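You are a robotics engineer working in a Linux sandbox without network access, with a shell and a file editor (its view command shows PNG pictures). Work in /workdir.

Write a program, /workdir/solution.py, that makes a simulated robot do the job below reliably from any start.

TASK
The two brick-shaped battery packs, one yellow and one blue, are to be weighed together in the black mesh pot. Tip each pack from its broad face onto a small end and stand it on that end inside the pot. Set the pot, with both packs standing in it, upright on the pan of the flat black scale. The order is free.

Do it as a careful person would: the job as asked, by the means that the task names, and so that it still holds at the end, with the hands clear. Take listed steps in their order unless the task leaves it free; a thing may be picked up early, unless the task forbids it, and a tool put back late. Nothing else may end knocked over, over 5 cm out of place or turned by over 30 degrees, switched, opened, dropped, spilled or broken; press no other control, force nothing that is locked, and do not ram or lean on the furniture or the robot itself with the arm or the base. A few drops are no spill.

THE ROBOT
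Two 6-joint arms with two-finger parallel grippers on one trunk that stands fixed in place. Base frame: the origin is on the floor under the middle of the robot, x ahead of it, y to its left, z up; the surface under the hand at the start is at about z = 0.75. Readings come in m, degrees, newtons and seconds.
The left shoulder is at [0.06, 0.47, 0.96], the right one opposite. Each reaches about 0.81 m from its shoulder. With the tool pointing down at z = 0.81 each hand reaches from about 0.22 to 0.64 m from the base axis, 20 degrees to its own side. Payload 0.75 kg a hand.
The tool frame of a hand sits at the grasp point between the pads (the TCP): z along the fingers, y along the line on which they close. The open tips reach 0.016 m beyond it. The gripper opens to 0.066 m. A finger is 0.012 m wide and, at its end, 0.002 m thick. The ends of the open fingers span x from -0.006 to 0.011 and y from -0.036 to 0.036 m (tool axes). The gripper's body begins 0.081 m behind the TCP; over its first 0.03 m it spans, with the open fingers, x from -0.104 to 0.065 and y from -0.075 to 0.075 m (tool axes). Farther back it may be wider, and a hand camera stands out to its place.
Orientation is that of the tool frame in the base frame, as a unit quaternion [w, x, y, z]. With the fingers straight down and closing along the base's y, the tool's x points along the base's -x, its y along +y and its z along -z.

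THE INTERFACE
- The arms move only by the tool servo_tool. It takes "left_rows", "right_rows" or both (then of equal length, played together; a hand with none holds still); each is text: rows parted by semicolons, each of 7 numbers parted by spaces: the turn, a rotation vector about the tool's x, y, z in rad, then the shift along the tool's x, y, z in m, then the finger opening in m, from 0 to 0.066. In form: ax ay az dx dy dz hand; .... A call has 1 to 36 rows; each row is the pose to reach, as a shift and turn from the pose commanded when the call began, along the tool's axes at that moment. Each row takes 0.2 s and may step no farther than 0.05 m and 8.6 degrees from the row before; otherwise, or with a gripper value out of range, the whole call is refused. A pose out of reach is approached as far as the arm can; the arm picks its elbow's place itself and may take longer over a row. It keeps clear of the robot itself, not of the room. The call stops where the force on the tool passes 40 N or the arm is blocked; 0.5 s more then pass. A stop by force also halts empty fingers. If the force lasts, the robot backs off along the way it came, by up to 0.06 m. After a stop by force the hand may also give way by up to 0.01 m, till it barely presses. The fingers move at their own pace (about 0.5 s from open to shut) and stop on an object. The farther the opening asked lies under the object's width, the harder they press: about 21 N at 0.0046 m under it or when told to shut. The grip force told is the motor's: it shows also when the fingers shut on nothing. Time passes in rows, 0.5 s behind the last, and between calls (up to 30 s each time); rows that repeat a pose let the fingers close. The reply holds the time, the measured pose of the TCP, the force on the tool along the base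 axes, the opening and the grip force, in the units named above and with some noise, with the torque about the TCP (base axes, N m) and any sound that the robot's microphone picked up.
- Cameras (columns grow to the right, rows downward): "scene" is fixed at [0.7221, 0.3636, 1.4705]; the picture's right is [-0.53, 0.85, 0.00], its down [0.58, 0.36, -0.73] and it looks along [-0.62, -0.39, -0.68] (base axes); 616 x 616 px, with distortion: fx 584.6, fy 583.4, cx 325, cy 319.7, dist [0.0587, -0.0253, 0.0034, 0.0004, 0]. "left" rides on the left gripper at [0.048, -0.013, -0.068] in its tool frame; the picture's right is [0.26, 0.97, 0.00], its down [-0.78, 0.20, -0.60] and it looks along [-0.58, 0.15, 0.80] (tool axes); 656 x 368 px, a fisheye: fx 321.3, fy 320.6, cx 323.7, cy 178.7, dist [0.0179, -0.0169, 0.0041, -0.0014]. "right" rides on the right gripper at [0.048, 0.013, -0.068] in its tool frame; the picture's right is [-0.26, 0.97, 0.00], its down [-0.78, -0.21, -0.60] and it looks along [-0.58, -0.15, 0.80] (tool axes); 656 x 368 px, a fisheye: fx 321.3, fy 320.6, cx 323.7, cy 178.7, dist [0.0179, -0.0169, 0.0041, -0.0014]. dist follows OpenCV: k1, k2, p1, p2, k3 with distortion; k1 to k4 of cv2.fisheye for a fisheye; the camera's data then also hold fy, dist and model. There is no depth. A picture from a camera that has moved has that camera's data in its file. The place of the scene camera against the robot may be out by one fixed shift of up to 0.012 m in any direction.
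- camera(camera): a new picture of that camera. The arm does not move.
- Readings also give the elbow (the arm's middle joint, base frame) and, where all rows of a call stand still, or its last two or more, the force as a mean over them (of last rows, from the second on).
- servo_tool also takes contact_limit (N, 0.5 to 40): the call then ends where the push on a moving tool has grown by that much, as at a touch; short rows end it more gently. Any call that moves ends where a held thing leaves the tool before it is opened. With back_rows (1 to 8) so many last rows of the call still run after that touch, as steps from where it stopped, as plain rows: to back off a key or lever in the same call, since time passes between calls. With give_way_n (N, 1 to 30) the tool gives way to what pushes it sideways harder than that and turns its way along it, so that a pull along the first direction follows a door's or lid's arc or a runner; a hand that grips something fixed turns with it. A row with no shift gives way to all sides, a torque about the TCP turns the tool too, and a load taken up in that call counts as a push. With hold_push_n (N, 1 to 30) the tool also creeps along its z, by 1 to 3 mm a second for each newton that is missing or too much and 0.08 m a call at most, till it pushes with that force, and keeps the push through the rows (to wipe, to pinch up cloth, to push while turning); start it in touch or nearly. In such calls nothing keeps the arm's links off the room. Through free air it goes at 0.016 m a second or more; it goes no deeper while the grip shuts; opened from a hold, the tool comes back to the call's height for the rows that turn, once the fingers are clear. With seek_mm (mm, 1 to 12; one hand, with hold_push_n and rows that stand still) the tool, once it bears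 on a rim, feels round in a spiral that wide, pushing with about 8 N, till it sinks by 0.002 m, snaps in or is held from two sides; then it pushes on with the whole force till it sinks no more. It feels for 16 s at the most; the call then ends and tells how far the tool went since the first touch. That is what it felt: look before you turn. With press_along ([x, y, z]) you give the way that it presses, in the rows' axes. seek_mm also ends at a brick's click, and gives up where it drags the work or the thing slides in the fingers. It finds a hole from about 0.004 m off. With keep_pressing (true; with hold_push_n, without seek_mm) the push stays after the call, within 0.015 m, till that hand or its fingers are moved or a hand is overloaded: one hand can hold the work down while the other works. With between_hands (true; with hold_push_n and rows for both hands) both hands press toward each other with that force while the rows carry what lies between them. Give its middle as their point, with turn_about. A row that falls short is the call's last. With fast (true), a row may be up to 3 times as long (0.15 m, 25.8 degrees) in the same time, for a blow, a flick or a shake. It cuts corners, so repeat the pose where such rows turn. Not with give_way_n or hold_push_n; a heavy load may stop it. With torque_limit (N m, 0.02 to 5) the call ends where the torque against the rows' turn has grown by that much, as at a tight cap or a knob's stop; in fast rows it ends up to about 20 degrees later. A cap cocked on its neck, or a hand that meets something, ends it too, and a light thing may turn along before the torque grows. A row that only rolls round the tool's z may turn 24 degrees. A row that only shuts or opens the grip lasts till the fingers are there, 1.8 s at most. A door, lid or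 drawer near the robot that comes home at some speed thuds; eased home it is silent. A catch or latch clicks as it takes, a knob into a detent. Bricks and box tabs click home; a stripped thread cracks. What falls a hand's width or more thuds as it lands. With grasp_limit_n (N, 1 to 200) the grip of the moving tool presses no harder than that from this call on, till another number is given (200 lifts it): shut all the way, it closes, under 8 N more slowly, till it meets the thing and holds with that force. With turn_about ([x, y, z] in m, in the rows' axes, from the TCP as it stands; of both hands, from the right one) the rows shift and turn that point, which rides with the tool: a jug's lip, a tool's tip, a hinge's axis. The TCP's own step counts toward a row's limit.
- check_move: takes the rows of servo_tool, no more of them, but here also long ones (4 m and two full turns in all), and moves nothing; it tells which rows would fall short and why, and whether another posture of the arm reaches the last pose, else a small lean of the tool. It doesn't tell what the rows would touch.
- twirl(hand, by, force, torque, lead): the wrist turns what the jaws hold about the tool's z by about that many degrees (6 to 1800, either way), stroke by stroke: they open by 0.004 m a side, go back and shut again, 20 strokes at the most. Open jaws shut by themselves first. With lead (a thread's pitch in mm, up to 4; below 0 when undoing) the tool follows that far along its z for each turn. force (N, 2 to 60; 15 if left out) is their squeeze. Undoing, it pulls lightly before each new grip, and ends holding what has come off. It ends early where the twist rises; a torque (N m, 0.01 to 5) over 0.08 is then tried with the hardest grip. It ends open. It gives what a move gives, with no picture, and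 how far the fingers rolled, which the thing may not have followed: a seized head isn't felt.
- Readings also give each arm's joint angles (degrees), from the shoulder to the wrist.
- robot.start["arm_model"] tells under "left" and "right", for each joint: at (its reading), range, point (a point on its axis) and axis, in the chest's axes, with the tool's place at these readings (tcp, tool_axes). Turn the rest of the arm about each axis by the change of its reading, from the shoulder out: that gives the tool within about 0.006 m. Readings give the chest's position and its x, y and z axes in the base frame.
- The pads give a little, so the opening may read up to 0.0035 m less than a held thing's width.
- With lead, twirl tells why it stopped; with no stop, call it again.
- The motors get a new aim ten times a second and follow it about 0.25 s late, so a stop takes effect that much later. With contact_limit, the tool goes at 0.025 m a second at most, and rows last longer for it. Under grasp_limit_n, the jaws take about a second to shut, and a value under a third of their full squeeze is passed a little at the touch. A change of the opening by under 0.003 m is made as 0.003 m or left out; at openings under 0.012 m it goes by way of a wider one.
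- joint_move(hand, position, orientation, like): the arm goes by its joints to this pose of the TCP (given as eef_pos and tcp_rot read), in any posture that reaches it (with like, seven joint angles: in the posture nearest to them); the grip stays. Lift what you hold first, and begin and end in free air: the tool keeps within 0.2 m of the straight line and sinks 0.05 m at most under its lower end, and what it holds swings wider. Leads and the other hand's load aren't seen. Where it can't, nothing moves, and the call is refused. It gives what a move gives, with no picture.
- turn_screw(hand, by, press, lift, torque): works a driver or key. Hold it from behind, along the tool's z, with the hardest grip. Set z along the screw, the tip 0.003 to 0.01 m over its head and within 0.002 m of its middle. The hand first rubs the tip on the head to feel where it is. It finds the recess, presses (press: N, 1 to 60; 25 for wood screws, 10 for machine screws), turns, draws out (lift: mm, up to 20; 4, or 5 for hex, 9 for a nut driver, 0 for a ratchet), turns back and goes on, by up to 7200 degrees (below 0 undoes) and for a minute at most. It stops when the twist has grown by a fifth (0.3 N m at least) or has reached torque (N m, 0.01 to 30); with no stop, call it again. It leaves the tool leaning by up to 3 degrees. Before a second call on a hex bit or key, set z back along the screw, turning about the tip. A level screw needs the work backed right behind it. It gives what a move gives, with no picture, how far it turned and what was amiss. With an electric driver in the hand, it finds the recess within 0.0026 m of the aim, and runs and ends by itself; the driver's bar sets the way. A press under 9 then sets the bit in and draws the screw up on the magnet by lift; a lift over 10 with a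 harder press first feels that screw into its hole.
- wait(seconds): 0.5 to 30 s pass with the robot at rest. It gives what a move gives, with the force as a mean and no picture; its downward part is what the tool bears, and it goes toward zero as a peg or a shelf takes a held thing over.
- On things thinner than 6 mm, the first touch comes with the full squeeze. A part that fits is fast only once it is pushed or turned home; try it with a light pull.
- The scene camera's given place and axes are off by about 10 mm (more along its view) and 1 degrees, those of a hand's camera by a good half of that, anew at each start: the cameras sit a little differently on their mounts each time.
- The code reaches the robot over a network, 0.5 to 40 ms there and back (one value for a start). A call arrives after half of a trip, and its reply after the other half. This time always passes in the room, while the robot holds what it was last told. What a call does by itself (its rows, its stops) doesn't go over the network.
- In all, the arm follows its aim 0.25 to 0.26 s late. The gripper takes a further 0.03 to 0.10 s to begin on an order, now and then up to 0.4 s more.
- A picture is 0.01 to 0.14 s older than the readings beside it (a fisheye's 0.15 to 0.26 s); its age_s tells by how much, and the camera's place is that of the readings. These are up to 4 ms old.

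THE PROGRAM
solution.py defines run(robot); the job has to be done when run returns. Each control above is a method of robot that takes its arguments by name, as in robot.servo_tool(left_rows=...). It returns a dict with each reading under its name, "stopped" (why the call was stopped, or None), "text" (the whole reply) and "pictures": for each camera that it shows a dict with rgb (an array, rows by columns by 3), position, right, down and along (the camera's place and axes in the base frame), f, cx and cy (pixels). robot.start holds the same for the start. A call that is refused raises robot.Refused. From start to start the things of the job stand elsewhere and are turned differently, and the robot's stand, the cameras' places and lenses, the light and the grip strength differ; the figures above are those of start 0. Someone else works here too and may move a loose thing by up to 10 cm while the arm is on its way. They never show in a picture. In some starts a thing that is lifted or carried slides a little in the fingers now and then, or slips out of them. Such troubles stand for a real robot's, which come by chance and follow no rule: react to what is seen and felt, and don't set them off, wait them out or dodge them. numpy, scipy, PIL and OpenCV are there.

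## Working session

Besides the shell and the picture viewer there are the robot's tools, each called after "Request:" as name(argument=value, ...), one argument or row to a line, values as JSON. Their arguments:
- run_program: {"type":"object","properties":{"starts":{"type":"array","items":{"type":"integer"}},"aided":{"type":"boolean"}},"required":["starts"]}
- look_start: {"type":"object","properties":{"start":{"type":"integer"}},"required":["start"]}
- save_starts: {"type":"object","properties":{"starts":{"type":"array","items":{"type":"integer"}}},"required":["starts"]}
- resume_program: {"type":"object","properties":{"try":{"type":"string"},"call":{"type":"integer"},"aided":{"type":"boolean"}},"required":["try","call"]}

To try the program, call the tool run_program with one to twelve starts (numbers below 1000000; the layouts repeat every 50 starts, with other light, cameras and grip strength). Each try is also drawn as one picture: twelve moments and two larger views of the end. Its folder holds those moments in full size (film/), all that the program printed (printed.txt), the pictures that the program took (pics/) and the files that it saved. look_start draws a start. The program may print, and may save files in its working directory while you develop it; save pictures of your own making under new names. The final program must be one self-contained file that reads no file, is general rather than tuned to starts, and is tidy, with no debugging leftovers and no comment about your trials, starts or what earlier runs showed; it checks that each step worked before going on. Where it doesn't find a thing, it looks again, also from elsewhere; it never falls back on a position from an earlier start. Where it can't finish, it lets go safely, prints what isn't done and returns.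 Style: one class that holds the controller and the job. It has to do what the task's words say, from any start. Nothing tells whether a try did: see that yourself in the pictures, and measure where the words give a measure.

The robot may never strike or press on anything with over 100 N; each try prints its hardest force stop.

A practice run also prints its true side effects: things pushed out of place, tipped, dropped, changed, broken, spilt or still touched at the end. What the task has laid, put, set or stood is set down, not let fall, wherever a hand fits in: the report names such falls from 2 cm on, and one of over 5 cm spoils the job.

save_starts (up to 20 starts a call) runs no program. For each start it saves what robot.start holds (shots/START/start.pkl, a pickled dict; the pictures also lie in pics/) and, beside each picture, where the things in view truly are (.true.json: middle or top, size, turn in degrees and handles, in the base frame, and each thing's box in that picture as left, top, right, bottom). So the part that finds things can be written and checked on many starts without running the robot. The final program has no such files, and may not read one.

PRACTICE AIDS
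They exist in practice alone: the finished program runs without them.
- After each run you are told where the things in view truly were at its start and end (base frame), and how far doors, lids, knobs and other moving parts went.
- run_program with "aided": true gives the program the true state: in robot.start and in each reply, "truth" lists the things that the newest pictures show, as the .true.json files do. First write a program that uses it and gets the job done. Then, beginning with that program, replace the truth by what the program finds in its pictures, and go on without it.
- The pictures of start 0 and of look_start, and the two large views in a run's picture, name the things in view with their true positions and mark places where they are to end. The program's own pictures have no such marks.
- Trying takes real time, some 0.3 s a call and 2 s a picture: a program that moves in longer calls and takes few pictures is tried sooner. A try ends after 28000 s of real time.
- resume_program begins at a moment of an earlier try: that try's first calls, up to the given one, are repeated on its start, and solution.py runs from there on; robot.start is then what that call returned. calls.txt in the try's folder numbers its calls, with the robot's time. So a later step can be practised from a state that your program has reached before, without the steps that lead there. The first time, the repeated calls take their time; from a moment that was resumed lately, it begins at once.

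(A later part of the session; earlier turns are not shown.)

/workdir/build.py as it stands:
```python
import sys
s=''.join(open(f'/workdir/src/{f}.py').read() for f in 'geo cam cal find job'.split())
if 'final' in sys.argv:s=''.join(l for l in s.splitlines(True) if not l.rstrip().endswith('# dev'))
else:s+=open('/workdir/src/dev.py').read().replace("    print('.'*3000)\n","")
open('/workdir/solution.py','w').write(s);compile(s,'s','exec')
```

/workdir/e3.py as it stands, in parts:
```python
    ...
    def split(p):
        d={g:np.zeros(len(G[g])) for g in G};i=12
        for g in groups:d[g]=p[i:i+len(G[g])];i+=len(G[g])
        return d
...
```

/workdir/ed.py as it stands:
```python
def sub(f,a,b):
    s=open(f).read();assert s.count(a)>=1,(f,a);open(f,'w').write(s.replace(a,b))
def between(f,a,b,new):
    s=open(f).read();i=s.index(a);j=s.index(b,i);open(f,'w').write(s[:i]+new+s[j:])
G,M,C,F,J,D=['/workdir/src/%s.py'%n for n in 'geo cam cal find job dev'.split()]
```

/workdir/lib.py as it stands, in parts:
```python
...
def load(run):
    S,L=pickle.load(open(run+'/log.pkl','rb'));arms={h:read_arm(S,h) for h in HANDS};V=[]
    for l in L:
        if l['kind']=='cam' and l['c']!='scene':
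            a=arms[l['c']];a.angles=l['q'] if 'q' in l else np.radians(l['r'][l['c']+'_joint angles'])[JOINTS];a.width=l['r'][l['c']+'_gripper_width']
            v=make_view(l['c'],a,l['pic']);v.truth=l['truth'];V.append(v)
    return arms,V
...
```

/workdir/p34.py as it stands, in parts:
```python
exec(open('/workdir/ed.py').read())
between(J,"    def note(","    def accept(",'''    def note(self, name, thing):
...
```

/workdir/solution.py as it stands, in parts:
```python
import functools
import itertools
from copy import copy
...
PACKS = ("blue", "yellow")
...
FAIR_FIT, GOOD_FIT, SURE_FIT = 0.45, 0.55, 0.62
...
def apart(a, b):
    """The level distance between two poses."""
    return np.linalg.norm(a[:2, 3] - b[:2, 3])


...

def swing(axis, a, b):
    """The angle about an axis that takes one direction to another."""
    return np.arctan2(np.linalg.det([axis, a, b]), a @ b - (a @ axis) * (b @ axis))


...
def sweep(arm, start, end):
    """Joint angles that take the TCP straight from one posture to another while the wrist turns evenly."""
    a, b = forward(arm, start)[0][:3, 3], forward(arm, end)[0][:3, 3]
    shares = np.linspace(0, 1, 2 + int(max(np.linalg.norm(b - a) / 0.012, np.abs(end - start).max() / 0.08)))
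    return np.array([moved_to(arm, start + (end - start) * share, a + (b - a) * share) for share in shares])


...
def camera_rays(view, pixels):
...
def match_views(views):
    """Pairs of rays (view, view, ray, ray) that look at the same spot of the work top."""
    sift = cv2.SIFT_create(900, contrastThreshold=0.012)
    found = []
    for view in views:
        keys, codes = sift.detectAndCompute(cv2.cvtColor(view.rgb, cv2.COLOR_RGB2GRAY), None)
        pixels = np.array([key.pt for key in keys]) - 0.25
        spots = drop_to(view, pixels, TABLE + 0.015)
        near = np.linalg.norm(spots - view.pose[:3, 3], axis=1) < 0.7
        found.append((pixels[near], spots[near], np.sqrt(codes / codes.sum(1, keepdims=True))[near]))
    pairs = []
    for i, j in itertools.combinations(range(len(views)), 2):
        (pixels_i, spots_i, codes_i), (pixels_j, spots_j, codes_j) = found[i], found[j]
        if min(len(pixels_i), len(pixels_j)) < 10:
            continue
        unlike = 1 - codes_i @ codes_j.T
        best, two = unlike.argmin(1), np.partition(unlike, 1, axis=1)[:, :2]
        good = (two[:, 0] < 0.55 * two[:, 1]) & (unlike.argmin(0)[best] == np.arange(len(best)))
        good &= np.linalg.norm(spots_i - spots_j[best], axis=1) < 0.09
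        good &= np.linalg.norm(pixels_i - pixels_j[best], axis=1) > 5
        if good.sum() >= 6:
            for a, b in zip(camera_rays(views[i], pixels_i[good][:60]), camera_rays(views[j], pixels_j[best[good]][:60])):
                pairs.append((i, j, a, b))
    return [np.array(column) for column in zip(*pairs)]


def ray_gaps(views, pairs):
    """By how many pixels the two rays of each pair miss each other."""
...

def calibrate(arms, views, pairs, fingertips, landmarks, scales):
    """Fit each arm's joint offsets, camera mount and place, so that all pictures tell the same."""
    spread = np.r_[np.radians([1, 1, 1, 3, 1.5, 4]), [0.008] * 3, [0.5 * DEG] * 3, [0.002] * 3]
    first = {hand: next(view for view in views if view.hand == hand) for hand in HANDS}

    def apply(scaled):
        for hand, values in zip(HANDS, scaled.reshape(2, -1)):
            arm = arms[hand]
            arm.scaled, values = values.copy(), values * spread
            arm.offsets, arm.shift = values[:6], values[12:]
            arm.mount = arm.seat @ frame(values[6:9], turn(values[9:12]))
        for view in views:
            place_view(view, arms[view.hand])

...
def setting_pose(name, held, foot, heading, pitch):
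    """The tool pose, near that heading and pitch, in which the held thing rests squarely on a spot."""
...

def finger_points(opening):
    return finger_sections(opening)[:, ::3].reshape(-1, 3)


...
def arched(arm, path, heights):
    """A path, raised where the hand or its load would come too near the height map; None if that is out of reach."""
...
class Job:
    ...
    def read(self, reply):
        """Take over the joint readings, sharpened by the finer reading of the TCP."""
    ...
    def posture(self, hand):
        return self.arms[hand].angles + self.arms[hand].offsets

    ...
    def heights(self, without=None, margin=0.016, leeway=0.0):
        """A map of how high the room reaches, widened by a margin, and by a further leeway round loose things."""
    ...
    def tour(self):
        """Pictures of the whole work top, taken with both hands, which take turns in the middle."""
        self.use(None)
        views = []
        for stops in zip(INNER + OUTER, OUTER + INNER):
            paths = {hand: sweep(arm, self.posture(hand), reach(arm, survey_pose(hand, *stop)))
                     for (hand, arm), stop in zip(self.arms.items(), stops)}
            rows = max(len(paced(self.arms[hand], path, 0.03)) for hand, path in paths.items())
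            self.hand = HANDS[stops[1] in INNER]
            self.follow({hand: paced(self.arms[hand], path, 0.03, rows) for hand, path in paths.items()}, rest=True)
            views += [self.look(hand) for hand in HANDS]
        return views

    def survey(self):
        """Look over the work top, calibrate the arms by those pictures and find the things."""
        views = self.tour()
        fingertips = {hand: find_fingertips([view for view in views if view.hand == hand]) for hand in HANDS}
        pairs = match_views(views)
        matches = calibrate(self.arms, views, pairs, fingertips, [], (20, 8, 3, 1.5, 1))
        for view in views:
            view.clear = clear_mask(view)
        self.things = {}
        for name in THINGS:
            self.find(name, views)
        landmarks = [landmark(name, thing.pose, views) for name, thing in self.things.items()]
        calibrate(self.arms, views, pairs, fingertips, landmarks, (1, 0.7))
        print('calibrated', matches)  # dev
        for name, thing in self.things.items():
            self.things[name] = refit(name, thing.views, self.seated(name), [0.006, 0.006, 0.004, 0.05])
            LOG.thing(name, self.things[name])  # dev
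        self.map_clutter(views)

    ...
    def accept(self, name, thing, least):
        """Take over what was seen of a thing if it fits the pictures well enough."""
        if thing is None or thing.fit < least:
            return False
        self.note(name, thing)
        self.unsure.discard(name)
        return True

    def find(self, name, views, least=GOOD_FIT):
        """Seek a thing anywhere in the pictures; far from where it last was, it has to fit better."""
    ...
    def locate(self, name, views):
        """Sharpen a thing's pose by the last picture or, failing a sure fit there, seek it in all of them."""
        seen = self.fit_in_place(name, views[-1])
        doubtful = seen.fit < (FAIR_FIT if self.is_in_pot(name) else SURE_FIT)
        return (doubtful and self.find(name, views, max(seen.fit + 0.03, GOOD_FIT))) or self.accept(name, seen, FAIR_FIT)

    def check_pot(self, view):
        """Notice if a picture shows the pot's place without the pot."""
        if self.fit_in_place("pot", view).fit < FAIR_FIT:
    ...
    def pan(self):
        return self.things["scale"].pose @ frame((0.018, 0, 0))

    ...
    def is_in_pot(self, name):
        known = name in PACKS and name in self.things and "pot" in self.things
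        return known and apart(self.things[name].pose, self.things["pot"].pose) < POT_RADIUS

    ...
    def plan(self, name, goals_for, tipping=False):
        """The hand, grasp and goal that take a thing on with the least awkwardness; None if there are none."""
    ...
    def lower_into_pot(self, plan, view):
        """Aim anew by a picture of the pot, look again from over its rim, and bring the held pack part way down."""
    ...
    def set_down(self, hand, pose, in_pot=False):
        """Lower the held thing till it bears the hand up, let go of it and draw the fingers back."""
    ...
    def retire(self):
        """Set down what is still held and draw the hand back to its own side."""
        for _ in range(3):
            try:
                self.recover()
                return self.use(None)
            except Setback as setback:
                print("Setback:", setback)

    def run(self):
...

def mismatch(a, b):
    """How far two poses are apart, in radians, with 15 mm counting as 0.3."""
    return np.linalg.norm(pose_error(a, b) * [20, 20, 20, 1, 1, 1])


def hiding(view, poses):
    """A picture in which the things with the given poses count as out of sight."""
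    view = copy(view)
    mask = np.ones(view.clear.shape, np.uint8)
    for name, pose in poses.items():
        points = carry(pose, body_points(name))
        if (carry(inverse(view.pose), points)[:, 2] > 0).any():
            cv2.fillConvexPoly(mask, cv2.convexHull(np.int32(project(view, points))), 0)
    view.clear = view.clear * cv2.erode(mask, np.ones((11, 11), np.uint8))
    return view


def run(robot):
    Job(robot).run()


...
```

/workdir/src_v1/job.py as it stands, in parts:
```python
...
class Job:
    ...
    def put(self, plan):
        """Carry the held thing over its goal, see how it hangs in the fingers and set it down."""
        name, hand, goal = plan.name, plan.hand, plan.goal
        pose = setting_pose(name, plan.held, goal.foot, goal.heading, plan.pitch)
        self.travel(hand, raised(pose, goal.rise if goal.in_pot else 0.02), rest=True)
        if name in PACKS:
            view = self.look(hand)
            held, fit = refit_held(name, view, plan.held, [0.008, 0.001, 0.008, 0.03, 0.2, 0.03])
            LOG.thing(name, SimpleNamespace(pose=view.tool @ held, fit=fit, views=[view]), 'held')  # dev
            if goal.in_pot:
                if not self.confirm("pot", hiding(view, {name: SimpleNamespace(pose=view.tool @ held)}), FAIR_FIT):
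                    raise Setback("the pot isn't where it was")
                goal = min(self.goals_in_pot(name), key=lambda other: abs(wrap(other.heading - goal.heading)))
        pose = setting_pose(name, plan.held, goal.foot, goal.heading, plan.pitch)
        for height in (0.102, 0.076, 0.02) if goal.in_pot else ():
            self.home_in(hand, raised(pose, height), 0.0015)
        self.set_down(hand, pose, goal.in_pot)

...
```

```bash
cd /workdir && python - <<'E'
exec(open('/workdir/ed.py').read())
s=open(J).read()
i=s.index('def mismatch(a, b):');j=s.index('def hiding(view, poses):');k=s.index('def run(robot):')
mis,hid=s[i:j],s[j:k]
s=s[:i]+s[k:]
s=s.replace('def finger_points(opening):',hid+'def finger_points(opening):')
open(J,'w').write(s)
sub(G,'def swing(axis, a, b):',mis+'def swing(axis, a, b):')
sub(G,'import functools\n','''"""Stands two battery packs on end in a mesh pot, on the pan of a scale.

The hand cameras first survey the work top; those pictures calibrate the arms, and outlines fitted to them give the
poses of the scale, the pot and the packs. Then one step at a time is planned from where the things are: the pot goes
onto the pan, each pack is tipped onto a small end, taken again by its top and stood in the pot. Whatever has been
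handled is looked at again before the next step, so a thing that was moved or has slipped is found and taken up anew.
"""
import functools
''')
sub(J,'''        matches = calibrate(''','''        calibrate(''')
sub(J,"        print('calibrated', matches)  # dev\n","")
sub(C,'''    apply(scaled)
    return (np.abs(ray_gaps(views, pairs)) < 1.5).sum()
''','''    apply(scaled)
''')
sub(J,'''            except Setback as setback:
                setbacks += 1
''','''            except (Setback, ValueError, cv2.error) as setback:
                traceback.print_exc(file=__import__('sys').stdout) if not isinstance(setback, Setback) else 0  # dev
                setbacks += 1
''')
E
python build.py final; awk 'length>120{print FILENAME": "FNR": "length": "$0}' solution.py; python -m pyflakes solution.py 2>&1 | head; python - <<'E'
import re
s=open('/workdir/solution.py').read()
for n in re.findall(r'def (\w+)',s)+re.findall(r'^([A-Z_, ]+) =',s,re.M):
    for m in n.split(', '):
        if len(re.findall(r'\b'+m+r'\b',s))<2:print('unused',m)
print(len(s.splitlines()),'LOG' in s, 'dev' in s)
E
```

```text
solution.py: 323: 122:             for a, b in zip(camera_rays(views[i], pixels_i[good][:60]), camera_rays(views[j], pixels_j[best[good]][:60])):
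solution.py: 551: 121:     """The pixels at which each hand's near pictures show a thing on the work top, and the height it is known to have."""
solution.py: 732: 135:                             opening=opening, width=width, cost=(name == "pot") * (pitch / 20) ** 2) for point, heading, pitch in holds]
solution.py: 919: 124:             path = arched(arm, sweep(arm, self.posture(hand), end), self.heights(arm.load and arm.load.name, leeway=leeway))
solution.py: 1026: 121:         spread = {"scale": [0.008, 0.008, 0.003, 0.05], "pot": [0.01, 0.01, 0.003]}.get(name, [0.008, 0.008, 0.004, 0.4])
solution.py: 1036: 121:         return (doubtful and self.find(name, views, max(seen.fit + 0.03, GOOD_FIT))) or self.accept(name, seen, FAIR_FIT)
solution.py: 1069: 126:         for distance, slant in ((0.2, 8 if name == "pot" or self.is_in_pot(name) else 30), (0.28, 20), (0.28, 35), (0.3, 10)):
solution.py: 1151: 128:                     best = SimpleNamespace(cost=cost, grasp_cost=first, name=name, hand=hand, grasp=grasp, goal=goal, held=held,
solution.py: 1166: 127:         return [SimpleNamespace(foot=spot, heading=heading, cost=cost, rise=0.05, heights=heights, sequel=sequel, in_pot=False)
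solution.py: 1195: 126:         in_the_way = [pack for pack in PACKS if not self.is_in_pot(pack) and apart(self.things[pack].pose, self.pan()) < 0.09]
solution.py: 1274: 133:         pose = self.lower_into_pot(plan, view) if goal.in_pot else setting_pose(name, plan.held, goal.foot, goal.heading, plan.pitch)
solution.py: 1282: 131:         if not self.locate("pot", [hiding(view, {name: view.tool @ plan.held})]) or apart(self.things["pot"].pose, before) > 0.015:
python3.13: No module named pyflakes
unused __init__
1385 False False
```

```bash
cd /workdir && python - <<'E'
exec(open('/workdir/ed.py').read())
sub(M,'''        if good.sum() >= 6:
            for a, b in zip(camera_rays(views[i], pixels_i[good][:60]), camera_rays(views[j], pixels_j[best[good]][:60])):
                pairs.append((i, j, a, b))
''','''        if good.sum() >= 6:
            rays = camera_rays(views[i], pixels_i[good][:60]), camera_rays(views[j], pixels_j[best[good]][:60])
            pairs += [(i, j, a, b) for a, b in zip(*rays)]
''')
sub(F,'''"""The pixels at which each hand's near pictures show a thing on the work top, and the height it is known to have."""''',
 '''"""The pixels at which each hand's near pictures show a thing on the work top, and its known height."""''')
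sub(J,'''                            opening=opening, width=width, cost=(name == "pot") * (pitch / 20) ** 2) for point, heading, pitch in holds]
''','''                            opening=opening, width=width, cost=(name == "pot") * (pitch / 20) ** 2)
            for point, heading, pitch in holds]
''')
sub(J,'''            path = arched(arm, sweep(arm, self.posture(hand), end), self.heights(arm.load and arm.load.name, leeway=leeway))
''','''            heights = self.heights(arm.load and arm.load.name, leeway=leeway)
            path = arched(arm, sweep(arm, self.posture(hand), end), heights)
''')
sub(J,'''        spread = {"scale": [0.008, 0.008, 0.003, 0.05], "pot": [0.01, 0.01, 0.003]}.get(name, [0.008, 0.008, 0.004, 0.4])
        if name == "scale":
            view = hiding(view, {"pot": self.things["pot"].pose})
''','''        spread = [0.01, 0.01, 0.003] if name == "pot" else [0.008, 0.008, 0.004, 0.4]
        if name == "scale":
            view, spread = hiding(view, {"pot": self.things["pot"].pose}), [0.008, 0.008, 0.003, 0.05]
''')
sub(J,'''        doubtful = seen.fit < (FAIR_FIT if self.is_in_pot(name) else SURE_FIT)
        return (doubtful and self.find(name, views, max(seen.fit + 0.03, GOOD_FIT))) or self.accept(name, seen, FAIR_FIT)
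''','''        doubtful = seen.fit < (FAIR_FIT if self.is_in_pot(name) else SURE_FIT)
        if doubtful and self.find(name, views, max(seen.fit + 0.03, GOOD_FIT)):
            return True
        return self.accept(name, seen, FAIR_FIT)
''')
sub(J,'''        views = []
        for distance, slant in ((0.2, 8 if name == "pot" or self.is_in_pot(name) else 30), (0.28, 20), (0.28, 35), (0.3, 10)):
''','''        views, steep = [], name == "pot" or self.is_in_pot(name)
        for distance, slant in ((0.2, 8 if steep else 30), (0.28, 20), (0.28, 35), (0.3, 10)):
''')
sub(J,'''                    best = SimpleNamespace(cost=cost, grasp_cost=first, name=name, hand=hand, grasp=grasp, goal=goal, held=held,
                                           pitch=pitch, tipping=tipping)
''','''                    best = SimpleNamespace(cost=cost, grasp_cost=first, name=name, hand=hand, grasp=grasp, goal=goal,
                                           held=held, pitch=pitch, tipping=tipping)
''')
sub(J,'''        return [SimpleNamespace(foot=spot, heading=heading, cost=cost, rise=0.05, heights=heights, sequel=sequel, in_pot=False)
''','''        return [SimpleNamespace(foot=spot, heading=heading, cost=cost, rise=0.05, heights=heights, sequel=sequel,
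                                in_pot=False)
''')
sub(J,'''        in_the_way = [pack for pack in PACKS if not self.is_in_pot(pack) and apart(self.things[pack].pose, self.pan()) < 0.09]
''','''        in_the_way = [pack for pack in PACKS
                      if not self.is_in_pot(pack) and apart(self.things[pack].pose, self.pan()) < 0.09]
''')
sub(J,'''        pose = self.lower_into_pot(plan, view) if goal.in_pot else setting_pose(name, plan.held, goal.foot, goal.heading, plan.pitch)
        self.set_down(hand, pose, goal.in_pot)
''','''        if goal.in_pot:
            self.set_down(hand, self.lower_into_pot(plan, view), in_pot=True)
        else:
            self.set_down(hand, setting_pose(name, plan.held, goal.foot, goal.heading, plan.pitch))
''')
sub(J,'''        if not self.locate("pot", [hiding(view, {name: view.tool @ plan.held})]) or apart(self.things["pot"].pose, before) > 0.015:
''','''        seen = self.locate("pot", [hiding(view, {name: view.tool @ plan.held})])
        if not seen or apart(self.things["pot"].pose, before) > 0.015:
''')
E
python build.py final; awk 'length>120{print FILENAME": "FNR": "length": "$0}' solution.py; python build.py; time python sim.py 0 1 2 3 4 5
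```

```text
0 OK  pot:r 0.8(368,-120) | blue:lT 1.8(280,29) | blue:rI 0.3 | yellow:rT 1.8(389,-270) | yellow:rI 0.3 626 3s []
1 OK  pot:r 1.4(368,-120) | blue:lT 1.5(280,29) | blue:rI 0.3 | yellow:rT 1.2(419,-330) | yellow:rI 0.3 605 3s []
2 OK  pot:l 2.0(300,39) | pot:r 0.5(368,-120) | blue:lT 1.9(280,29) | blue:rI 0.3 | yellow:rT 1.4(430,-439) | yellow:rI 0.4 703 6s []
3 OK  pot:l 2.1(340,39) | pot:r 0.5(418,-120) | blue:lT 2.3(319,19) | blue:rI 0.2 | yellow:rT 1.2(479,-289) | yellow:rI 0.4 722 5s []
4 OK  pot:l 2.3(340,39) | pot:r 0.5(418,-120) | blue:lT 2.6(330,29) | blue:rI 0.6 | yellow:rT 0.9(460,-389) | yellow:rI 0.4 750 6s []
5 OK  pot:r 0.6(368,-170) | blue:lT 1.8(280,29) | blue:rI 0.3 | yellow:rT 1.5(430,-439) | yellow:rI 0.4 588 3s []
real	0m25.170s
user	0m25.100s
sys	0m0.117s
```

Request:
run_program(
  starts=[56,57,58,59,60,61,62,63,65,67,68,69],
  aided=true,
)

```text
start 56: the program ran to its end; ended at 390 s after 189 calls; force stops 0; side effects: none; picture: runs/022_start56/film.png
truly, at the start (base frame, m): yellow battery pack middle [0.356, -0.269, 0.76], turned -30.0 degrees; pen pot top [0.392, 0.083, 0.754], turned 110.0 degrees; blue battery pack middle [0.398, 0.245, 0.76], turned 68.0 degrees; pen pot middle [0.392, 0.083, 0.799], turned 110.0 degrees; parts scale pan top [0.368, -0.12, 0.768], turned -90.0 degrees; parts scale middle [0.35, -0.12, 0.759], turned -90.0 degrees; parts scale tare button middle [0.264, -0.175, 0.769], slid to -0.0 (shut 0.0, open 0.002); orange propeller middle [0.523, -0.023, 0.753], turned 13.0 degrees; brushless motor middle [0.498, 0.168, 0.762], turned -70.0 degrees; brushless motor middle [0.512, 0.119, 0.762], turned -25.0 degrees; orange propeller middle [0.505, 0.025, 0.753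], turned -62.0 degrees; brushless motor middle [0.531, 0.074, 0.762], turned -170.0 degrees; brushless motor middle [0.549, 0.166, 0.762], turned 60.0 degrees; usb stick middle [0.593, -0.005, 0.754], turned -75.0 degrees; throttle dial middle [0.682, -0.226, 0.787], turned to 0.0 degrees (shut 0.0, open 180.0); alcohol spray trigger middle [0.754, -0.015, 0.93], turned to -0.0 degrees (shut 0.0, open 20.0)
truly, at the end (base frame, m): yellow battery pack middle [0.358, -0.1, 0.807], turned 175.0 degrees; pen pot top [0.368, -0.116, 0.772], turned 77.0 degrees; blue battery pack middle [0.38, -0.129, 0.807], turned -3.0 degrees; pen pot middle [0.368, -0.116, 0.817], turned 77.0 degrees; parts scale pan top [0.368, -0.12, 0.768], turned -90.0 degrees; parts scale tare button middle [0.264, -0.175, 0.769], slid to -0.0 (shut 0.0, open 0.002); parts scale middle [0.35, -0.12, 0.759], turned -90.0 degrees; brushless motor middle [0.498, 0.168, 0.762], turned -70.0 degrees; brushless motor middle [0.549, 0.166, 0.762], turned 60.0 degrees
truly, parts that move: parts scale tare button slides from 0 (shut) to 2 (open) mm: -0 at the start, -0 to -0 on the way, -0 at the end; throttle dial turns from 0 (shut) to 180 (open) degrees: 0 at the start, 0 to 0 on the way, 0 at the end; alcohol spray trigger turns from 0 (shut) to 20 (open) degrees: -0 at the start, -0 to -0 on the way, -0 at the end; mouse menu button slides from 0 (shut) to 1 (open) mm: -0 at the start, -0 to -0 on the way, -0 at the end; keypad enter key slides from 0 (shut) to 1 (open) mm: -0 at the start, -0 to -0 on the way, -0 at the end; printer door turns from 0 (shut) to 115 (open) degrees: 0 at the start, 0 to 0 on the way, 0 at the end; keypad point key slides from 0 (shut) to 1 (open) mm: -0 at the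 start, -0 to -0 on the way, -0 at the end; keypad zero key slides from 0 (shut) to 1 (open) mm: -0 at the start, -0 to -0 on the way, -0 at the end
                                                                                                                                                                                                                                                                                                                                                                                                                                                                                                                                                                                                                                                                                                                                                                                                                                                                                                                                                                                                                                                                                                                                                                                                                                                                                                                                                                                                                                                                                                                                                                                                                                                                                                                                                                                                                                                                                                                                                                                                                                                                                                                                                                                                                                                                                                                                           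                                                                                                                                                                                                                                                       .

start 57: the program ran to its end; ended at 446 s after 222 calls; force stops 2, the hardest at 40 N; side effects: none; picture: runs/022_start57/film.png
truly, at the start (base frame, m): yellow battery pack middle [0.311, -0.424, 0.76], turned -114.0 degrees; pen pot top [0.424, 0.006, 0.754], turned 26.0 degrees; blue battery pack middle [0.295, 0.112, 0.76], turned -61.0 degrees; pen pot middle [0.424, 0.006, 0.799], turned 26.0 degrees; parts scale pan top [0.418, -0.17, 0.768], turned -90.0 degrees; parts scale tare button middle [0.314, -0.225, 0.769], slid to -0.0 (shut 0.0, open 0.002); parts scale middle [0.4, -0.17, 0.759], turned -90.0 degrees; orange propeller middle [0.573, -0.073, 0.753], turned 13.0 degrees; orange propeller middle [0.555, -0.025, 0.753], turned -62.0 degrees; brushless motor middle [0.549, 0.118, 0.762], turned -70.0 degrees; brushless motor middle [0.562, 0.069, 0.762], turned -25.0 degrees; usb stick middle [0.643, -0.055, 0.754], turned -75.0 degrees; brushless motor middle [0.581, 0.024, 0.762], turned -170.0 degrees; brushless motor middle [0.599, 0.116, 0.762], turned 60.0 degrees; throttle dial middle [0.732, -0.276, 0.787], turned to 0.0 degrees (shut 0.0, open 180.0)
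truly, at the end (base frame, m): yellow battery pack middle [0.416, -0.163, 0.807], turned -53.0 degrees; pen pot top [0.414, -0.157, 0.772], turned 21.0 degrees; blue battery pack middle [0.406, -0.136, 0.807], turned 127.0 degrees; pen pot middle [0.414, -0.157, 0.817], turned 21.0 degrees; parts scale pan top [0.418, -0.17, 0.768], turned -90.0 degrees; parts scale tare button middle [0.314, -0.225, 0.769], slid to -0.0 (shut 0.0, open 0.002); parts scale middle [0.4, -0.17, 0.759], turned -90.0 degrees
truly, parts that move: parts scale tare button slides from 0 (shut) to 2 (open) mm: -0 at the start, -0 to -0 on the way, -0 at the end; throttle dial turns from 0 (shut) to 180 (open) degrees: 0 at the start, 0 to 0 on the way, 0 at the end; keypad point key slides from 0 (shut) to 1 (open) mm: -0 at the start, -0 to -0 on the way, -0 at the end; keypad enter key slides from 0 (shut) to 1 (open) mm: -0 at the start, -0 to -0 on the way, -0 at the end; keypad three key slides from 0 (shut) to 1 (open) mm: -0 at the start, -0 to -0 on the way, -0 at the end; mouse menu button slides from 0 (shut) to 1 (open) mm: -0 at the start, -0 to -0 on the way, -0 at the end; printer door turns from 0 (shut) to 115 (open) degrees: 0 at the start, 0 to 0 on the way, 0 at the end; keypad zero key slides from 0 (shut) to 1 (open) mm: -0 at the start, -0 to -0 on the way, -0 at the end
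                                                                                                                                                                                                                                                                                                                                                                                                                                                                                                                                                                                                                                                                                                                                                                                                                                                                                                                                                                                                                                                                                                                                                                                                                                                                                                                                                                                                                                                                                                                                                                                                                                                                                                                                                                                                                                                                                                                                                                                                                                                                                                                                                                                                                                                                                                                                                                                                                                                                                                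                                                                                                  .

start 58: the program ran to its end; ended at 390 s after 190 calls; force stops 0; side effects: none; picture: runs/022_start58/film.png
truly, at the start (base frame, m): yellow battery pack middle [0.31, -0.41, 0.76], turned 137.0 degrees; pen pot top [0.289, 0.145, 0.754], turned -179.0 degrees; blue battery pack middle [0.447, 0.354, 0.76], turned 65.0 degrees; pen pot middle [0.289, 0.145, 0.799], turned -179.0 degrees; parts scale pan top [0.368, -0.12, 0.768], turned -90.0 degrees; parts scale middle [0.35, -0.12, 0.759], turned -90.0 degrees; parts scale tare button middle [0.264, -0.175, 0.769], slid to -0.0 (shut 0.0, open 0.002); orange propeller middle [0.523, -0.023, 0.753], turned 13.0 degrees; orange propeller middle [0.505, 0.025, 0.753], turned -62.0 degrees; throttle dial middle [0.682, -0.226, 0.787], turned to 0.0 degrees (shut 0.0, open 180.0); brushless motor middle [0.531, 0.074, 0.762], turned -170.0 degrees; brushless motor middle [0.498, 0.168, 0.762], turned -70.0 degrees; brushless motor middle [0.512, 0.119, 0.762], turned -25.0 degrees; brushless motor middle [0.549, 0.166, 0.762], turned 60.0 degrees; alcohol spray trigger middle [0.754, -0.015, 0.93], turned to -0.0 degrees (shut 0.0, open 20.0); steel parts dish middle [0.638, 0.1, 0.771], turned -90.0 degrees
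truly, at the end (base frame, m): yellow battery pack middle [0.389, -0.128, 0.807], turned 125.0 degrees; pen pot top [0.374, -0.119, 0.772], turned -171.0 degrees; blue battery pack middle [0.36, -0.108, 0.807], turned 125.0 degrees; pen pot middle [0.374, -0.119, 0.817], turned -171.0 degrees; parts scale pan top [0.368, -0.12, 0.768], turned -90.0 degrees; drone frame middle [0.365, 0.687, 0.78], turned -90.0 degrees; parts scale tare button middle [0.264, -0.175, 0.769], slid to -0.0 (shut 0.0, open 0.002); down arrow key middle [0.571, 0.5, 0.755], slid to -0.0 (shut 0.0, open 0.001); left arrow key middle [0.57, 0.518, 0.755], slid to -0.0 (shut 0.0, open 0.001); up arrow key middle [0.589, 0.5, 0.756], slid to -0.0 (shut 0.0, open 0.001); parts scale middle [0.35, -0.12, 0.759], turned -90.0 degrees; wireless mouse middle [0.614, 0.357, 0.765], turned -87.0 degrees; brushless motor middle [0.498, 0.168, 0.762], turned -70.0 degrees; mouse main button middle [0.639, 0.371, 0.768], slid to -0.0 (shut 0.0, open 0.001); mouse menu button middle [0.64, 0.347, 0.767], slid to -0.0 (shut 0.0, open 0.001); keypad times key middle [0.647, 0.404, 0.759], slid to -0.0 (shut 0.0, open 0.001)
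truly, parts that move: parts scale tare button slides from 0 (shut) to 2 (open) mm: -0 at the start, -0 to -0 on the way, -0 at the end; throttle dial turns from 0 (shut) to 180 (open) degrees: 0 at the start, 0 to 0 on the way, 0 at the end; alcohol spray trigger turns from 0 (shut) to 20 (open) degrees: -0 at the start, -0 to -0 on the way, -0 at the end; keypad enter key slides from 0 (shut) to 1 (open) mm: -0 at the start, -0 to -0 on the way, -0 at the end; keypad point key slides from 0 (shut) to 1 (open) mm: -0 at the start, -0 to -0 on the way, -0 at the end; mouse menu button slides from 0 (shut) to 1 (open) mm: -0 at the start, -0 to -0 on the way, -0 at the end; mouse main button slides from 0 (shut) to 1 (open) mm: -0 at the start, -0 to -0 on the way, -0 at the end; printer door turns from 0 (shut) to 115 (open) degrees: 0 at the start, 0 to 0 on the way, 0 at the end
                                                                                                                                                                                                                                                                                                                                                                                                                                                                                                                                                                                                                                                                                                                                                                                                                                                                                                                                                                                                                                                                                                                                                                                                                                                                                                                                                                                                                                                                                                                                                                 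                                                                                                                                                                                                                                                                                                                                                                                                                                                                                                                                                                                                                                                                                                                                                                                                                                                                                                                                                                                                                                 .

start 59: the program ran to its end; ended at 384 s after 182 calls; force stops 0; side effects: none; picture: runs/022_start59/film.png
truly, at the start (base frame, m): yellow battery pack middle [0.324, -0.276, 0.76], turned -56.0 degrees; pen pot top [0.259, 0.143, 0.754], turned -40.0 degrees; blue battery pack middle [0.35, 0.353, 0.76], turned -6.0 degrees; pen pot middle [0.259, 0.143, 0.799], turned -40.0 degrees; parts scale pan top [0.368, -0.12, 0.768], turned -90.0 degrees; parts scale middle [0.35, -0.12, 0.759], turned -90.0 degrees; parts scale tare button middle [0.264, -0.175, 0.769], slid to -0.0 (shut 0.0, open 0.002); orange propeller middle [0.523, -0.023, 0.753], turned 13.0 degrees; orange propeller middle [0.505, 0.025, 0.753], turned -62.0 degrees; brushless motor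 middle [0.499, 0.168, 0.762], turned -70.0 degrees; brushless motor middle [0.512, 0.119, 0.762], turned -25.0 degrees; brushless motor middle [0.531, 0.074, 0.762], turned -170.0 degrees; brushless motor middle [0.549, 0.166, 0.762], turned 60.0 degrees; usb stick middle [0.593, -0.005, 0.754], turned -75.0 degrees; wireless mouse middle [0.614, 0.357, 0.765], turned -87.0 degrees; insulating tape middle [0.632, 0.275, 0.759], turned -90.0 degrees
truly, at the end (base frame, m): yellow battery pack middle [0.387, -0.122, 0.807], turned 71.0 degrees; pen pot top [0.371, -0.113, 0.772], turned -34.0 degrees; blue battery pack middle [0.359, -0.101, 0.807], turned 72.0 degrees; pen pot middle [0.371, -0.113, 0.817], turned -34.0 degrees; parts scale pan top [0.368, -0.12, 0.768], turned -90.0 degrees; parts scale tare button middle [0.264, -0.175, 0.769], slid to -0.0 (shut 0.0, open 0.002); keypad zero key middle [0.573, 0.447, 0.755], slid to -0.0 (shut 0.0, open 0.001); right arrow key middle [0.572, 0.481, 0.755], slid to -0.0 (shut 0.0, open 0.001); keypad point key middle [0.574, 0.419, 0.755], slid to -0.0 (shut 0.0, open 0.001); down arrow key middle [0.571, 0.5, 0.755], slid to -0.0 (shut 0.0, open 0.001); left arrow key middle [0.571, 0.518, 0.755], slid to -0.0 (shut 0.0, open 0.001); keypad enter key middle [0.584, 0.401, 0.756], slid to -0.0 (shut 0.0, open 0.001); keypad one key middle [0.591, 0.457, 0.756], slid to -0.0 (shut 0.0, open 0.001); keypad two key middle [0.591, 0.439, 0.756], slid to -0.0 (shut 0.0, open 0.001); keypad three key middle [0.592, 0.42, 0.756], slid to -0.0 (shut 0.0, open 0.001); parts scale middle [0.35, -0.12, 0.759], turned -90.0 degrees
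truly, parts that move: parts scale tare button slides from 0 (shut) to 2 (open) mm: -0 at the start, -0 to -0 on the way, -0 at the end; mouse menu button slides from 0 (shut) to 1 (open) mm: -0 at the start, -0 to -0 on the way, -0 at the end; keypad enter key slides from 0 (shut) to 1 (open) mm: -0 at the start, -0 to -0 on the way, -0 at the end; throttle dial turns from 0 (shut) to 180 (open) degrees: 0 at the start, 0 to 0 on the way, 0 at the end; printer door turns from 0 (shut) to 115 (open) degrees: 0 at the start, 0 to 0 on the way, 0 at the end; alcohol spray trigger turns from 0 (shut) to 20 (open) degrees: -0 at the start, -0 to -0 on the way, -0 at the end; keypad point key slides from 0 (shut) to 1 (open) mm: -0 at the start, -0 to -0 on the way, -0 at the end; keypad zero key slides from 0 (shut) to 1 (open) mm: -0 at the start, -0 to -0 on the way, -0 at the end
                                                                                                                                                                                                                                                                                                                                                                                                                                                                                                                                                                                                                                                                                                                                                                                                                                                                                                                                                                                                                                                                                                                                                                                                                                                                                                                                                                                                                                                                                                                                                                   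                                                                                                                                                                                                                                                                                                                                                                                                                                                                                                                                                                                                                                                                                                                                                                                                                                                                                                                                                                                                                               .

start 60: the program ran to its end; ended at 450 s after 218 calls; force stops 0; side effects: none; picture: runs/022_start60/film.png
truly, at the start (base frame, m): yellow battery pack middle [0.345, -0.383, 0.76], turned -22.0 degrees; pen pot top [0.275, 0.207, 0.754], turned -7.0 degrees; blue battery pack middle [0.356, 0.333, 0.76], turned 175.0 degrees; pen pot middle [0.275, 0.207, 0.799], turned -7.0 degrees; parts scale pan top [0.368, -0.12, 0.768], turned -90.0 degrees; parts scale middle [0.35, -0.12, 0.759], turned -90.0 degrees; parts scale tare button middle [0.264, -0.175, 0.769], slid to -0.0 (shut 0.0, open 0.002); brushless motor middle [0.498, 0.168, 0.762], turned -70.0 degrees; brushless motor middle [0.549, 0.166, 0.762], turned 60.0 degrees; brushless motor middle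 [0.512, 0.119, 0.762], turned -25.0 degrees; wireless mouse middle [0.614, 0.357, 0.765], turned -87.0 degrees; keypad enter key middle [0.584, 0.401, 0.756], slid to -0.0 (shut 0.0, open 0.001); keypad point key middle [0.574, 0.42, 0.755], slid to -0.0 (shut 0.0, open 0.001); orange propeller middle [0.523, -0.023, 0.753], turned 13.0 degrees; orange propeller middle [0.505, 0.025, 0.753], turned -62.0 degrees; keypad three key middle [0.592, 0.42, 0.756], slid to -0.0 (shut 0.0, open 0.001)
truly, at the end (base frame, m): yellow battery pack middle [0.387, -0.129, 0.807], turned 72.0 degrees; pen pot top [0.371, -0.119, 0.772], turned -35.0 degrees; blue battery pack middle [0.357, -0.108, 0.807], turned -108.0 degrees; pen pot middle [0.371, -0.119, 0.817], turned -35.0 degrees; parts scale pan top [0.368, -0.12, 0.768], turned -90.0 degrees; parts scale tare button middle [0.264, -0.175, 0.769], slid to -0.0 (shut 0.0, open 0.002); keypad point key middle [0.574, 0.42, 0.755], slid to -0.0 (shut 0.0, open 0.001); keypad enter key middle [0.584, 0.401, 0.756], slid to -0.0 (shut 0.0, open 0.001); parts scale middle [0.35, -0.12, 0.759], turned -90.0 degrees; keypad plus key middle [0.611, 0.402, 0.757], slid to -0.0 (shut 0.0, open 0.001); wireless mouse middle [0.614, 0.357, 0.765], turned -87.0 degrees; brushless motor middle [0.498, 0.168, 0.762], turned -70.0 degrees; keypad minus key middle [0.629, 0.403, 0.758], slid to -0.0 (shut 0.0, open 0.001); mouse main button middle [0.639, 0.371, 0.768], slid to -0.0 (shut 0.0, open 0.001); mouse menu button middle [0.64, 0.347, 0.767], slid to -0.0 (shut 0.0, open 0.001); wireless keyboard middle [0.612, 0.598, 0.755], turned -88.0 degrees
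truly, parts that move: parts scale tare button slides from 0 (shut) to 2 (open) mm: -0 at the start, -0 to -0 on the way, -0 at the end; keypad enter key slides from 0 (shut) to 1 (open) mm: -0 at the start, -0 to -0 on the way, -0 at the end; keypad point key slides from 0 (shut) to 1 (open) mm: -0 at the start, -0 to -0 on the way, -0 at the end; keypad three key slides from 0 (shut) to 1 (open) mm: -0 at the start, -0 to -0 on the way, -0 at the end; mouse menu button slides from 0 (shut) to 1 (open) mm: -0 at the start, -0 to -0 on the way, -0 at the end; throttle dial turns from 0 (shut) to 180 (open) degrees: 0 at the start, 0 to 0 on the way, 0 at the end; printer door turns from 0 (shut) to 115 (open) degrees: 0 at the start, 0 to 0 on the way, 0 at the end; keypad zero key slides from 0 (shut) to 1 (open) mm: -0 at the start, -0 to -0 on the way, -0 at the end
                                                                                                                                                                                                                                                                                                                                                                                                                                                                                                                                                                                                                                                                                                                                                                                                                                                                                                                                                                                                                                                                                                                                                                                                                                                                                                                                                                                                                                                                                                                                                                             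                                                                                                                                                                                                                                                                                                                                                                                                                                                                                                                                                                                                                                                                                                                                                                                                                                                                                                                                                                                                                     .

start 61: the program ran to its end; ended at 386 s after 188 calls; force stops 0; side effects: none; picture: runs/022_start61/film.png
truly, at the start (base frame, m): yellow battery pack middle [0.469, -0.284, 0.76], turned 80.0 degrees; pen pot top [0.403, 0.227, 0.754], turned -66.0 degrees; blue battery pack middle [0.45, 0.339, 0.76], turned 132.0 degrees; pen pot middle [0.403, 0.227, 0.799], turned -66.0 degrees; parts scale pan top [0.368, -0.07, 0.768], turned -90.0 degrees; brushless motor middle [0.499, 0.218, 0.762], turned -70.0 degrees; brushless motor middle [0.549, 0.216, 0.762], turned 60.0 degrees; brushless motor middle [0.512, 0.169, 0.762], turned -25.0 degrees; brushless motor middle [0.531, 0.124, 0.762], turned -170.0 degrees; insulating tape middle [0.632, 0.325, 0.759], turned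 -90.0 degrees; parts scale tare button middle [0.264, -0.125, 0.769], slid to -0.0 (shut 0.0, open 0.002); wireless mouse middle [0.614, 0.407, 0.765], turned -87.0 degrees; orange propeller middle [0.505, 0.075, 0.753], turned -62.0 degrees; parts scale middle [0.35, -0.07, 0.759], turned -90.0 degrees; steel parts dish middle [0.638, 0.15, 0.771], turned -90.0 degrees; mouse menu button middle [0.641, 0.397, 0.767], slid to -0.0 (shut 0.0, open 0.001)
truly, at the end (base frame, m): yellow battery pack middle [0.383, -0.081, 0.807], turned -175.0 degrees; pen pot top [0.368, -0.069, 0.772], turned -100.0 degrees; blue battery pack middle [0.353, -0.058, 0.807], turned -175.0 degrees; pen pot middle [0.368, -0.069, 0.817], turned -100.0 degrees; parts scale pan top [0.368, -0.07, 0.768], turned -90.0 degrees; vented cover middle [0.369, 0.72, 0.796], turned -90.0 degrees; drone frame middle [0.365, 0.737, 0.78], turned -90.0 degrees; brushless motor middle [0.499, 0.218, 0.762], turned -70.0 degrees; parts scale tare button middle [0.264, -0.125, 0.769], slid to -0.0 (shut 0.0, open 0.002); brushless motor middle [0.512, 0.169, 0.762], turned -25.0 degrees; brushless motor middle [0.549, 0.216, 0.762], turned 60.0 degrees; parts scale middle [0.35, -0.07, 0.759], turned -90.0 degrees; pliers middle [0.583, -0.678, 0.758], turned -22.0 degrees; printer door middle [0.695, -0.572, 0.915], turned to 0.0 degrees (shut 0.0, open 115.0)
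truly, parts that move: parts scale tare button slides from 0 (shut) to 2 (open) mm: -0 at the start, -0 to -0 on the way, -0 at the end; mouse menu button slides from 0 (shut) to 1 (open) mm: -0 at the start, -0 to -0 on the way, -0 at the end; printer door turns from 0 (shut) to 115 (open) degrees: 0 at the start, 0 to 0 on the way, 0 at the end; throttle dial turns from 0 (shut) to 180 (open) degrees: 0 at the start, 0 to 0 on the way, 0 at the end; alcohol spray trigger turns from 0 (shut) to 20 (open) degrees: -0 at the start, -0 to -0 on the way, -0 at the end; keypad point key slides from 0 (shut) to 1 (open) mm: -0 at the start, -0 to -0 on the way, -0 at the end; keypad enter key slides from 0 (shut) to 1 (open) mm: -0 at the start, -0 to -0 on the way, -0 at the end; keypad zero key slides from 0 (shut) to 1 (open) mm: -0 at the start, -0 to -0 on the way, -0 at the end
                                                                                                                                                                                                                                                                                                                                                                                                                                                                                                                                                                                                                                                                                                                                                                                                                                                                                                                                                                                                                                                                                                                                                                                                                                                                                                                                                                                                                                                                                                                                                                   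                                                                                                                                                                                                                                                                                                                                                                                                                                                                                                                                                                                                                                                                                                                                                                                                                                                                                                                                                                                                                               .

start 62: the program ran to its end; ended at 436 s after 206 calls; force stops 0; side effects: none; picture: runs/022_start62/film.png
truly, at the start (base frame, m): yellow battery pack middle [0.361, -0.354, 0.76], turned 102.0 degrees; pen pot top [0.289, 0.156, 0.754], turned 172.0 degrees; blue battery pack middle [0.433, 0.198, 0.76], turned -138.0 degrees; pen pot middle [0.289, 0.156, 0.799], turned 172.0 degrees; parts scale pan top [0.368, -0.12, 0.768], turned -90.0 degrees; parts scale middle [0.35, -0.12, 0.759], turned -90.0 degrees; parts scale tare button middle [0.264, -0.175, 0.769], slid to -0.0 (shut 0.0, open 0.002); brushless motor middle [0.498, 0.168, 0.762], turned -70.0 degrees; brushless motor middle [0.549, 0.166, 0.762], turned 60.0 degrees; brushless motor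 middle [0.512, 0.119, 0.762], turned -25.0 degrees; brushless motor middle [0.531, 0.074, 0.762], turned -170.0 degrees; insulating tape middle [0.632, 0.275, 0.759], turned -90.0 degrees; wireless mouse middle [0.614, 0.357, 0.765], turned -87.0 degrees; mouse menu button middle [0.64, 0.347, 0.767], slid to -0.0 (shut 0.0, open 0.001); keypad point key middle [0.574, 0.42, 0.755], slid to -0.0 (shut 0.0, open 0.001); mouse main button middle [0.639, 0.371, 0.768], slid to -0.0 (shut 0.0, open 0.001)
truly, at the end (base frame, m): yellow battery pack middle [0.384, -0.128, 0.807], turned 76.0 degrees; pen pot top [0.371, -0.116, 0.772], turned 143.0 degrees; blue battery pack middle [0.358, -0.105, 0.807], turned -104.0 degrees; pen pot middle [0.371, -0.116, 0.817], turned 143.0 degrees; parts scale pan top [0.368, -0.12, 0.768], turned -90.0 degrees; parts scale tare button middle [0.264, -0.175, 0.769], slid to -0.0 (shut 0.0, open 0.002); parts scale middle [0.35, -0.12, 0.759], turned -90.0 degrees; wireless mouse middle [0.614, 0.357, 0.765], turned -87.0 degrees; brushless motor middle [0.498, 0.168, 0.762], turned -70.0 degrees; brushless motor middle [0.549, 0.166, 0.762], turned 60.0 degrees
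truly, parts that move: parts scale tare button slides from 0 (shut) to 2 (open) mm: -0 at the start, -0 to -0 on the way, -0 at the end; mouse menu button slides from 0 (shut) to 1 (open) mm: -0 at the start, -0 to -0 on the way, -0 at the end; keypad point key slides from 0 (shut) to 1 (open) mm: -0 at the start, -0 to -0 on the way, -0 at the end; mouse main button slides from 0 (shut) to 1 (open) mm: -0 at the start, -0 to -0 on the way, -0 at the end; keypad enter key slides from 0 (shut) to 1 (open) mm: -0 at the start, -0 to -0 on the way, -0 at the end; throttle dial turns from 0 (shut) to 180 (open) degrees: 0 at the start, 0 to 0 on the way, 0 at the end; printer door turns from 0 (shut) to 115 (open) degrees: 0 at the start, 0 to 0 on the way, 0 at the end; keypad zero key slides from 0 (shut) to 1 (open) mm: -0 at the start, -0 to -0 on the way, -0 at the end
                                                                                                                                                                                                                                                                                                                                                                                                                                                                                                                                                                                                                                                                                                                                                                                                                                                                                                                                                                                                                                                                                                                                                                                                                                                                                                                                                                                                                                                                                                                                                                            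                                                                                                                                                                                                                                                                                                                                                                                                                                                                                                                                                                                                                                                                                                                                                                                                                                                                                                                                                                                                                      .

start 63: the program ran to its end; ended at 452 s after 220 calls; force stops 0; side effects: none; picture: runs/022_start63/film.png
truly, at the start (base frame, m): yellow battery pack middle [0.45, -0.428, 0.76], turned -1.0 degrees; pen pot top [0.358, 0.244, 0.754], turned 161.0 degrees; blue battery pack middle [0.291, 0.343, 0.76], turned 134.0 degrees; pen pot middle [0.358, 0.244, 0.799], turned 161.0 degrees; parts scale pan top [0.368, -0.12, 0.768], turned -90.0 degrees; parts scale middle [0.35, -0.12, 0.759], turned -90.0 degrees; parts scale tare button middle [0.264, -0.175, 0.769], slid to -0.0 (shut 0.0, open 0.002); brushless motor middle [0.499, 0.168, 0.762], turned -70.0 degrees; brushless motor middle [0.512, 0.119, 0.762], turned -25.0 degrees; brushless motor middle [0.549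, 0.166, 0.762], turned 60.0 degrees; orange propeller middle [0.523, -0.023, 0.753], turned 13.0 degrees; orange propeller middle [0.505, 0.025, 0.753], turned -62.0 degrees; brushless motor middle [0.531, 0.074, 0.762], turned -170.0 degrees; usb stick middle [0.593, -0.005, 0.754], turned -75.0 degrees; wireless mouse middle [0.614, 0.357, 0.765], turned -87.0 degrees; insulating tape middle [0.632, 0.275, 0.759], turned -90.0 degrees
truly, at the end (base frame, m): yellow battery pack middle [0.383, -0.121, 0.807], turned -148.0 degrees; pen pot top [0.368, -0.114, 0.772], turned 115.0 degrees; blue battery pack middle [0.355, -0.103, 0.807], turned 31.0 degrees; pen pot middle [0.368, -0.114, 0.817], turned 115.0 degrees; parts scale pan top [0.368, -0.12, 0.768], turned -90.0 degrees; parts scale tare button middle [0.264, -0.175, 0.769], slid to -0.0 (shut 0.0, open 0.002); parts scale middle [0.35, -0.12, 0.759], turned -90.0 degrees; wireless mouse middle [0.614, 0.357, 0.765], turned -87.0 degrees; brushless motor middle [0.499, 0.168, 0.762], turned -70.0 degrees; brushless motor middle [0.549, 0.166, 0.762], turned 60.0 degrees
truly, parts that move: parts scale tare button slides from 0 (shut) to 2 (open) mm: -0 at the start, -0 to -0 on the way, -0 at the end; keypad enter key slides from 0 (shut) to 1 (open) mm: -0 at the start, -0 to -0 on the way, -0 at the end; mouse menu button slides from 0 (shut) to 1 (open) mm: -0 at the start, -0 to -0 on the way, -0 at the end; throttle dial turns from 0 (shut) to 180 (open) degrees: 0 at the start, 0 to 0 on the way, 0 at the end; printer door turns from 0 (shut) to 115 (open) degrees: 0 at the start, 0 to 0 on the way, 0 at the end; alcohol spray trigger turns from 0 (shut) to 20 (open) degrees: -0 at the start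, -0 to -0 on the way, -0 at the end; keypad point key slides from 0 (shut) to 1 (open) mm: -0 at the start, -0 to -0 on the way, -0 at the end; keypad zero key slides from 0 (shut) to 1 (open) mm: -0 at the start, -0 to -0 on the way, -0 at the end
                                                                                                                                                                                                                                                                                                                                                                                                                                                                                                                                                                                                                                                                                                                                                                                                                                                                                                                                                                                                                                                                                                                                                                                                                                                                                                                                                                                                                                                                                                                                                                                                                                                                                                                                                                                                                                                                                                                                                                                                                                                                                                                                                                                                                                      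                                                                                                                                                                                                                                                                                                                                                            .

start 65: the program ran to its end; ended at 452 s after 219 calls; force stops 0; side effects: none; picture: runs/022_start65/film.png
truly, at the start (base frame, m): yellow battery pack middle [0.394, -0.377, 0.76], turned -175.0 degrees; pen pot top [0.353, 0.079, 0.754], turned 153.0 degrees; blue battery pack middle [0.225, 0.242, 0.76], turned -140.0 degrees; pen pot middle [0.353, 0.079, 0.799], turned 153.0 degrees; parts scale pan top [0.368, -0.12, 0.768], turned -90.0 degrees; parts scale middle [0.35, -0.12, 0.759], turned -90.0 degrees; parts scale tare button middle [0.264, -0.175, 0.769], slid to -0.0 (shut 0.0, open 0.002); brushless motor middle [0.512, 0.119, 0.762], turned -25.0 degrees; orange propeller middle [0.523, -0.023, 0.753], turned 13.0 degrees; brushless motor middle [0.499, 0.168, 0.762], turned -70.0 degrees; orange propeller middle [0.505, 0.025, 0.753], turned -62.0 degrees; brushless motor middle [0.531, 0.074, 0.762], turned -170.0 degrees; brushless motor middle [0.549, 0.166, 0.762], turned 60.0 degrees; throttle dial middle [0.682, -0.226, 0.787], turned to 0.0 degrees (shut 0.0, open 180.0); usb stick middle [0.593, -0.005, 0.754], turned -75.0 degrees; steel parts dish middle [0.638, 0.1, 0.771], turned -90.0 degrees
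truly, at the end (base frame, m): yellow battery pack middle [0.386, -0.128, 0.807], turned 50.0 degrees; pen pot top [0.371, -0.116, 0.772], turned 113.0 degrees; blue battery pack middle [0.358, -0.104, 0.807], turned 50.0 degrees; pen pot middle [0.371, -0.116, 0.817], turned 113.0 degrees; parts scale pan top [0.368, -0.12, 0.768], turned -90.0 degrees; parts scale tare button middle [0.264, -0.175, 0.769], slid to -0.0 (shut 0.0, open 0.002); parts scale middle [0.35, -0.12, 0.759], turned -90.0 degrees; brushless motor middle [0.499, 0.168, 0.762], turned -70.0 degrees; brushless motor middle [0.549, 0.166, 0.762], turned 60.0 degrees
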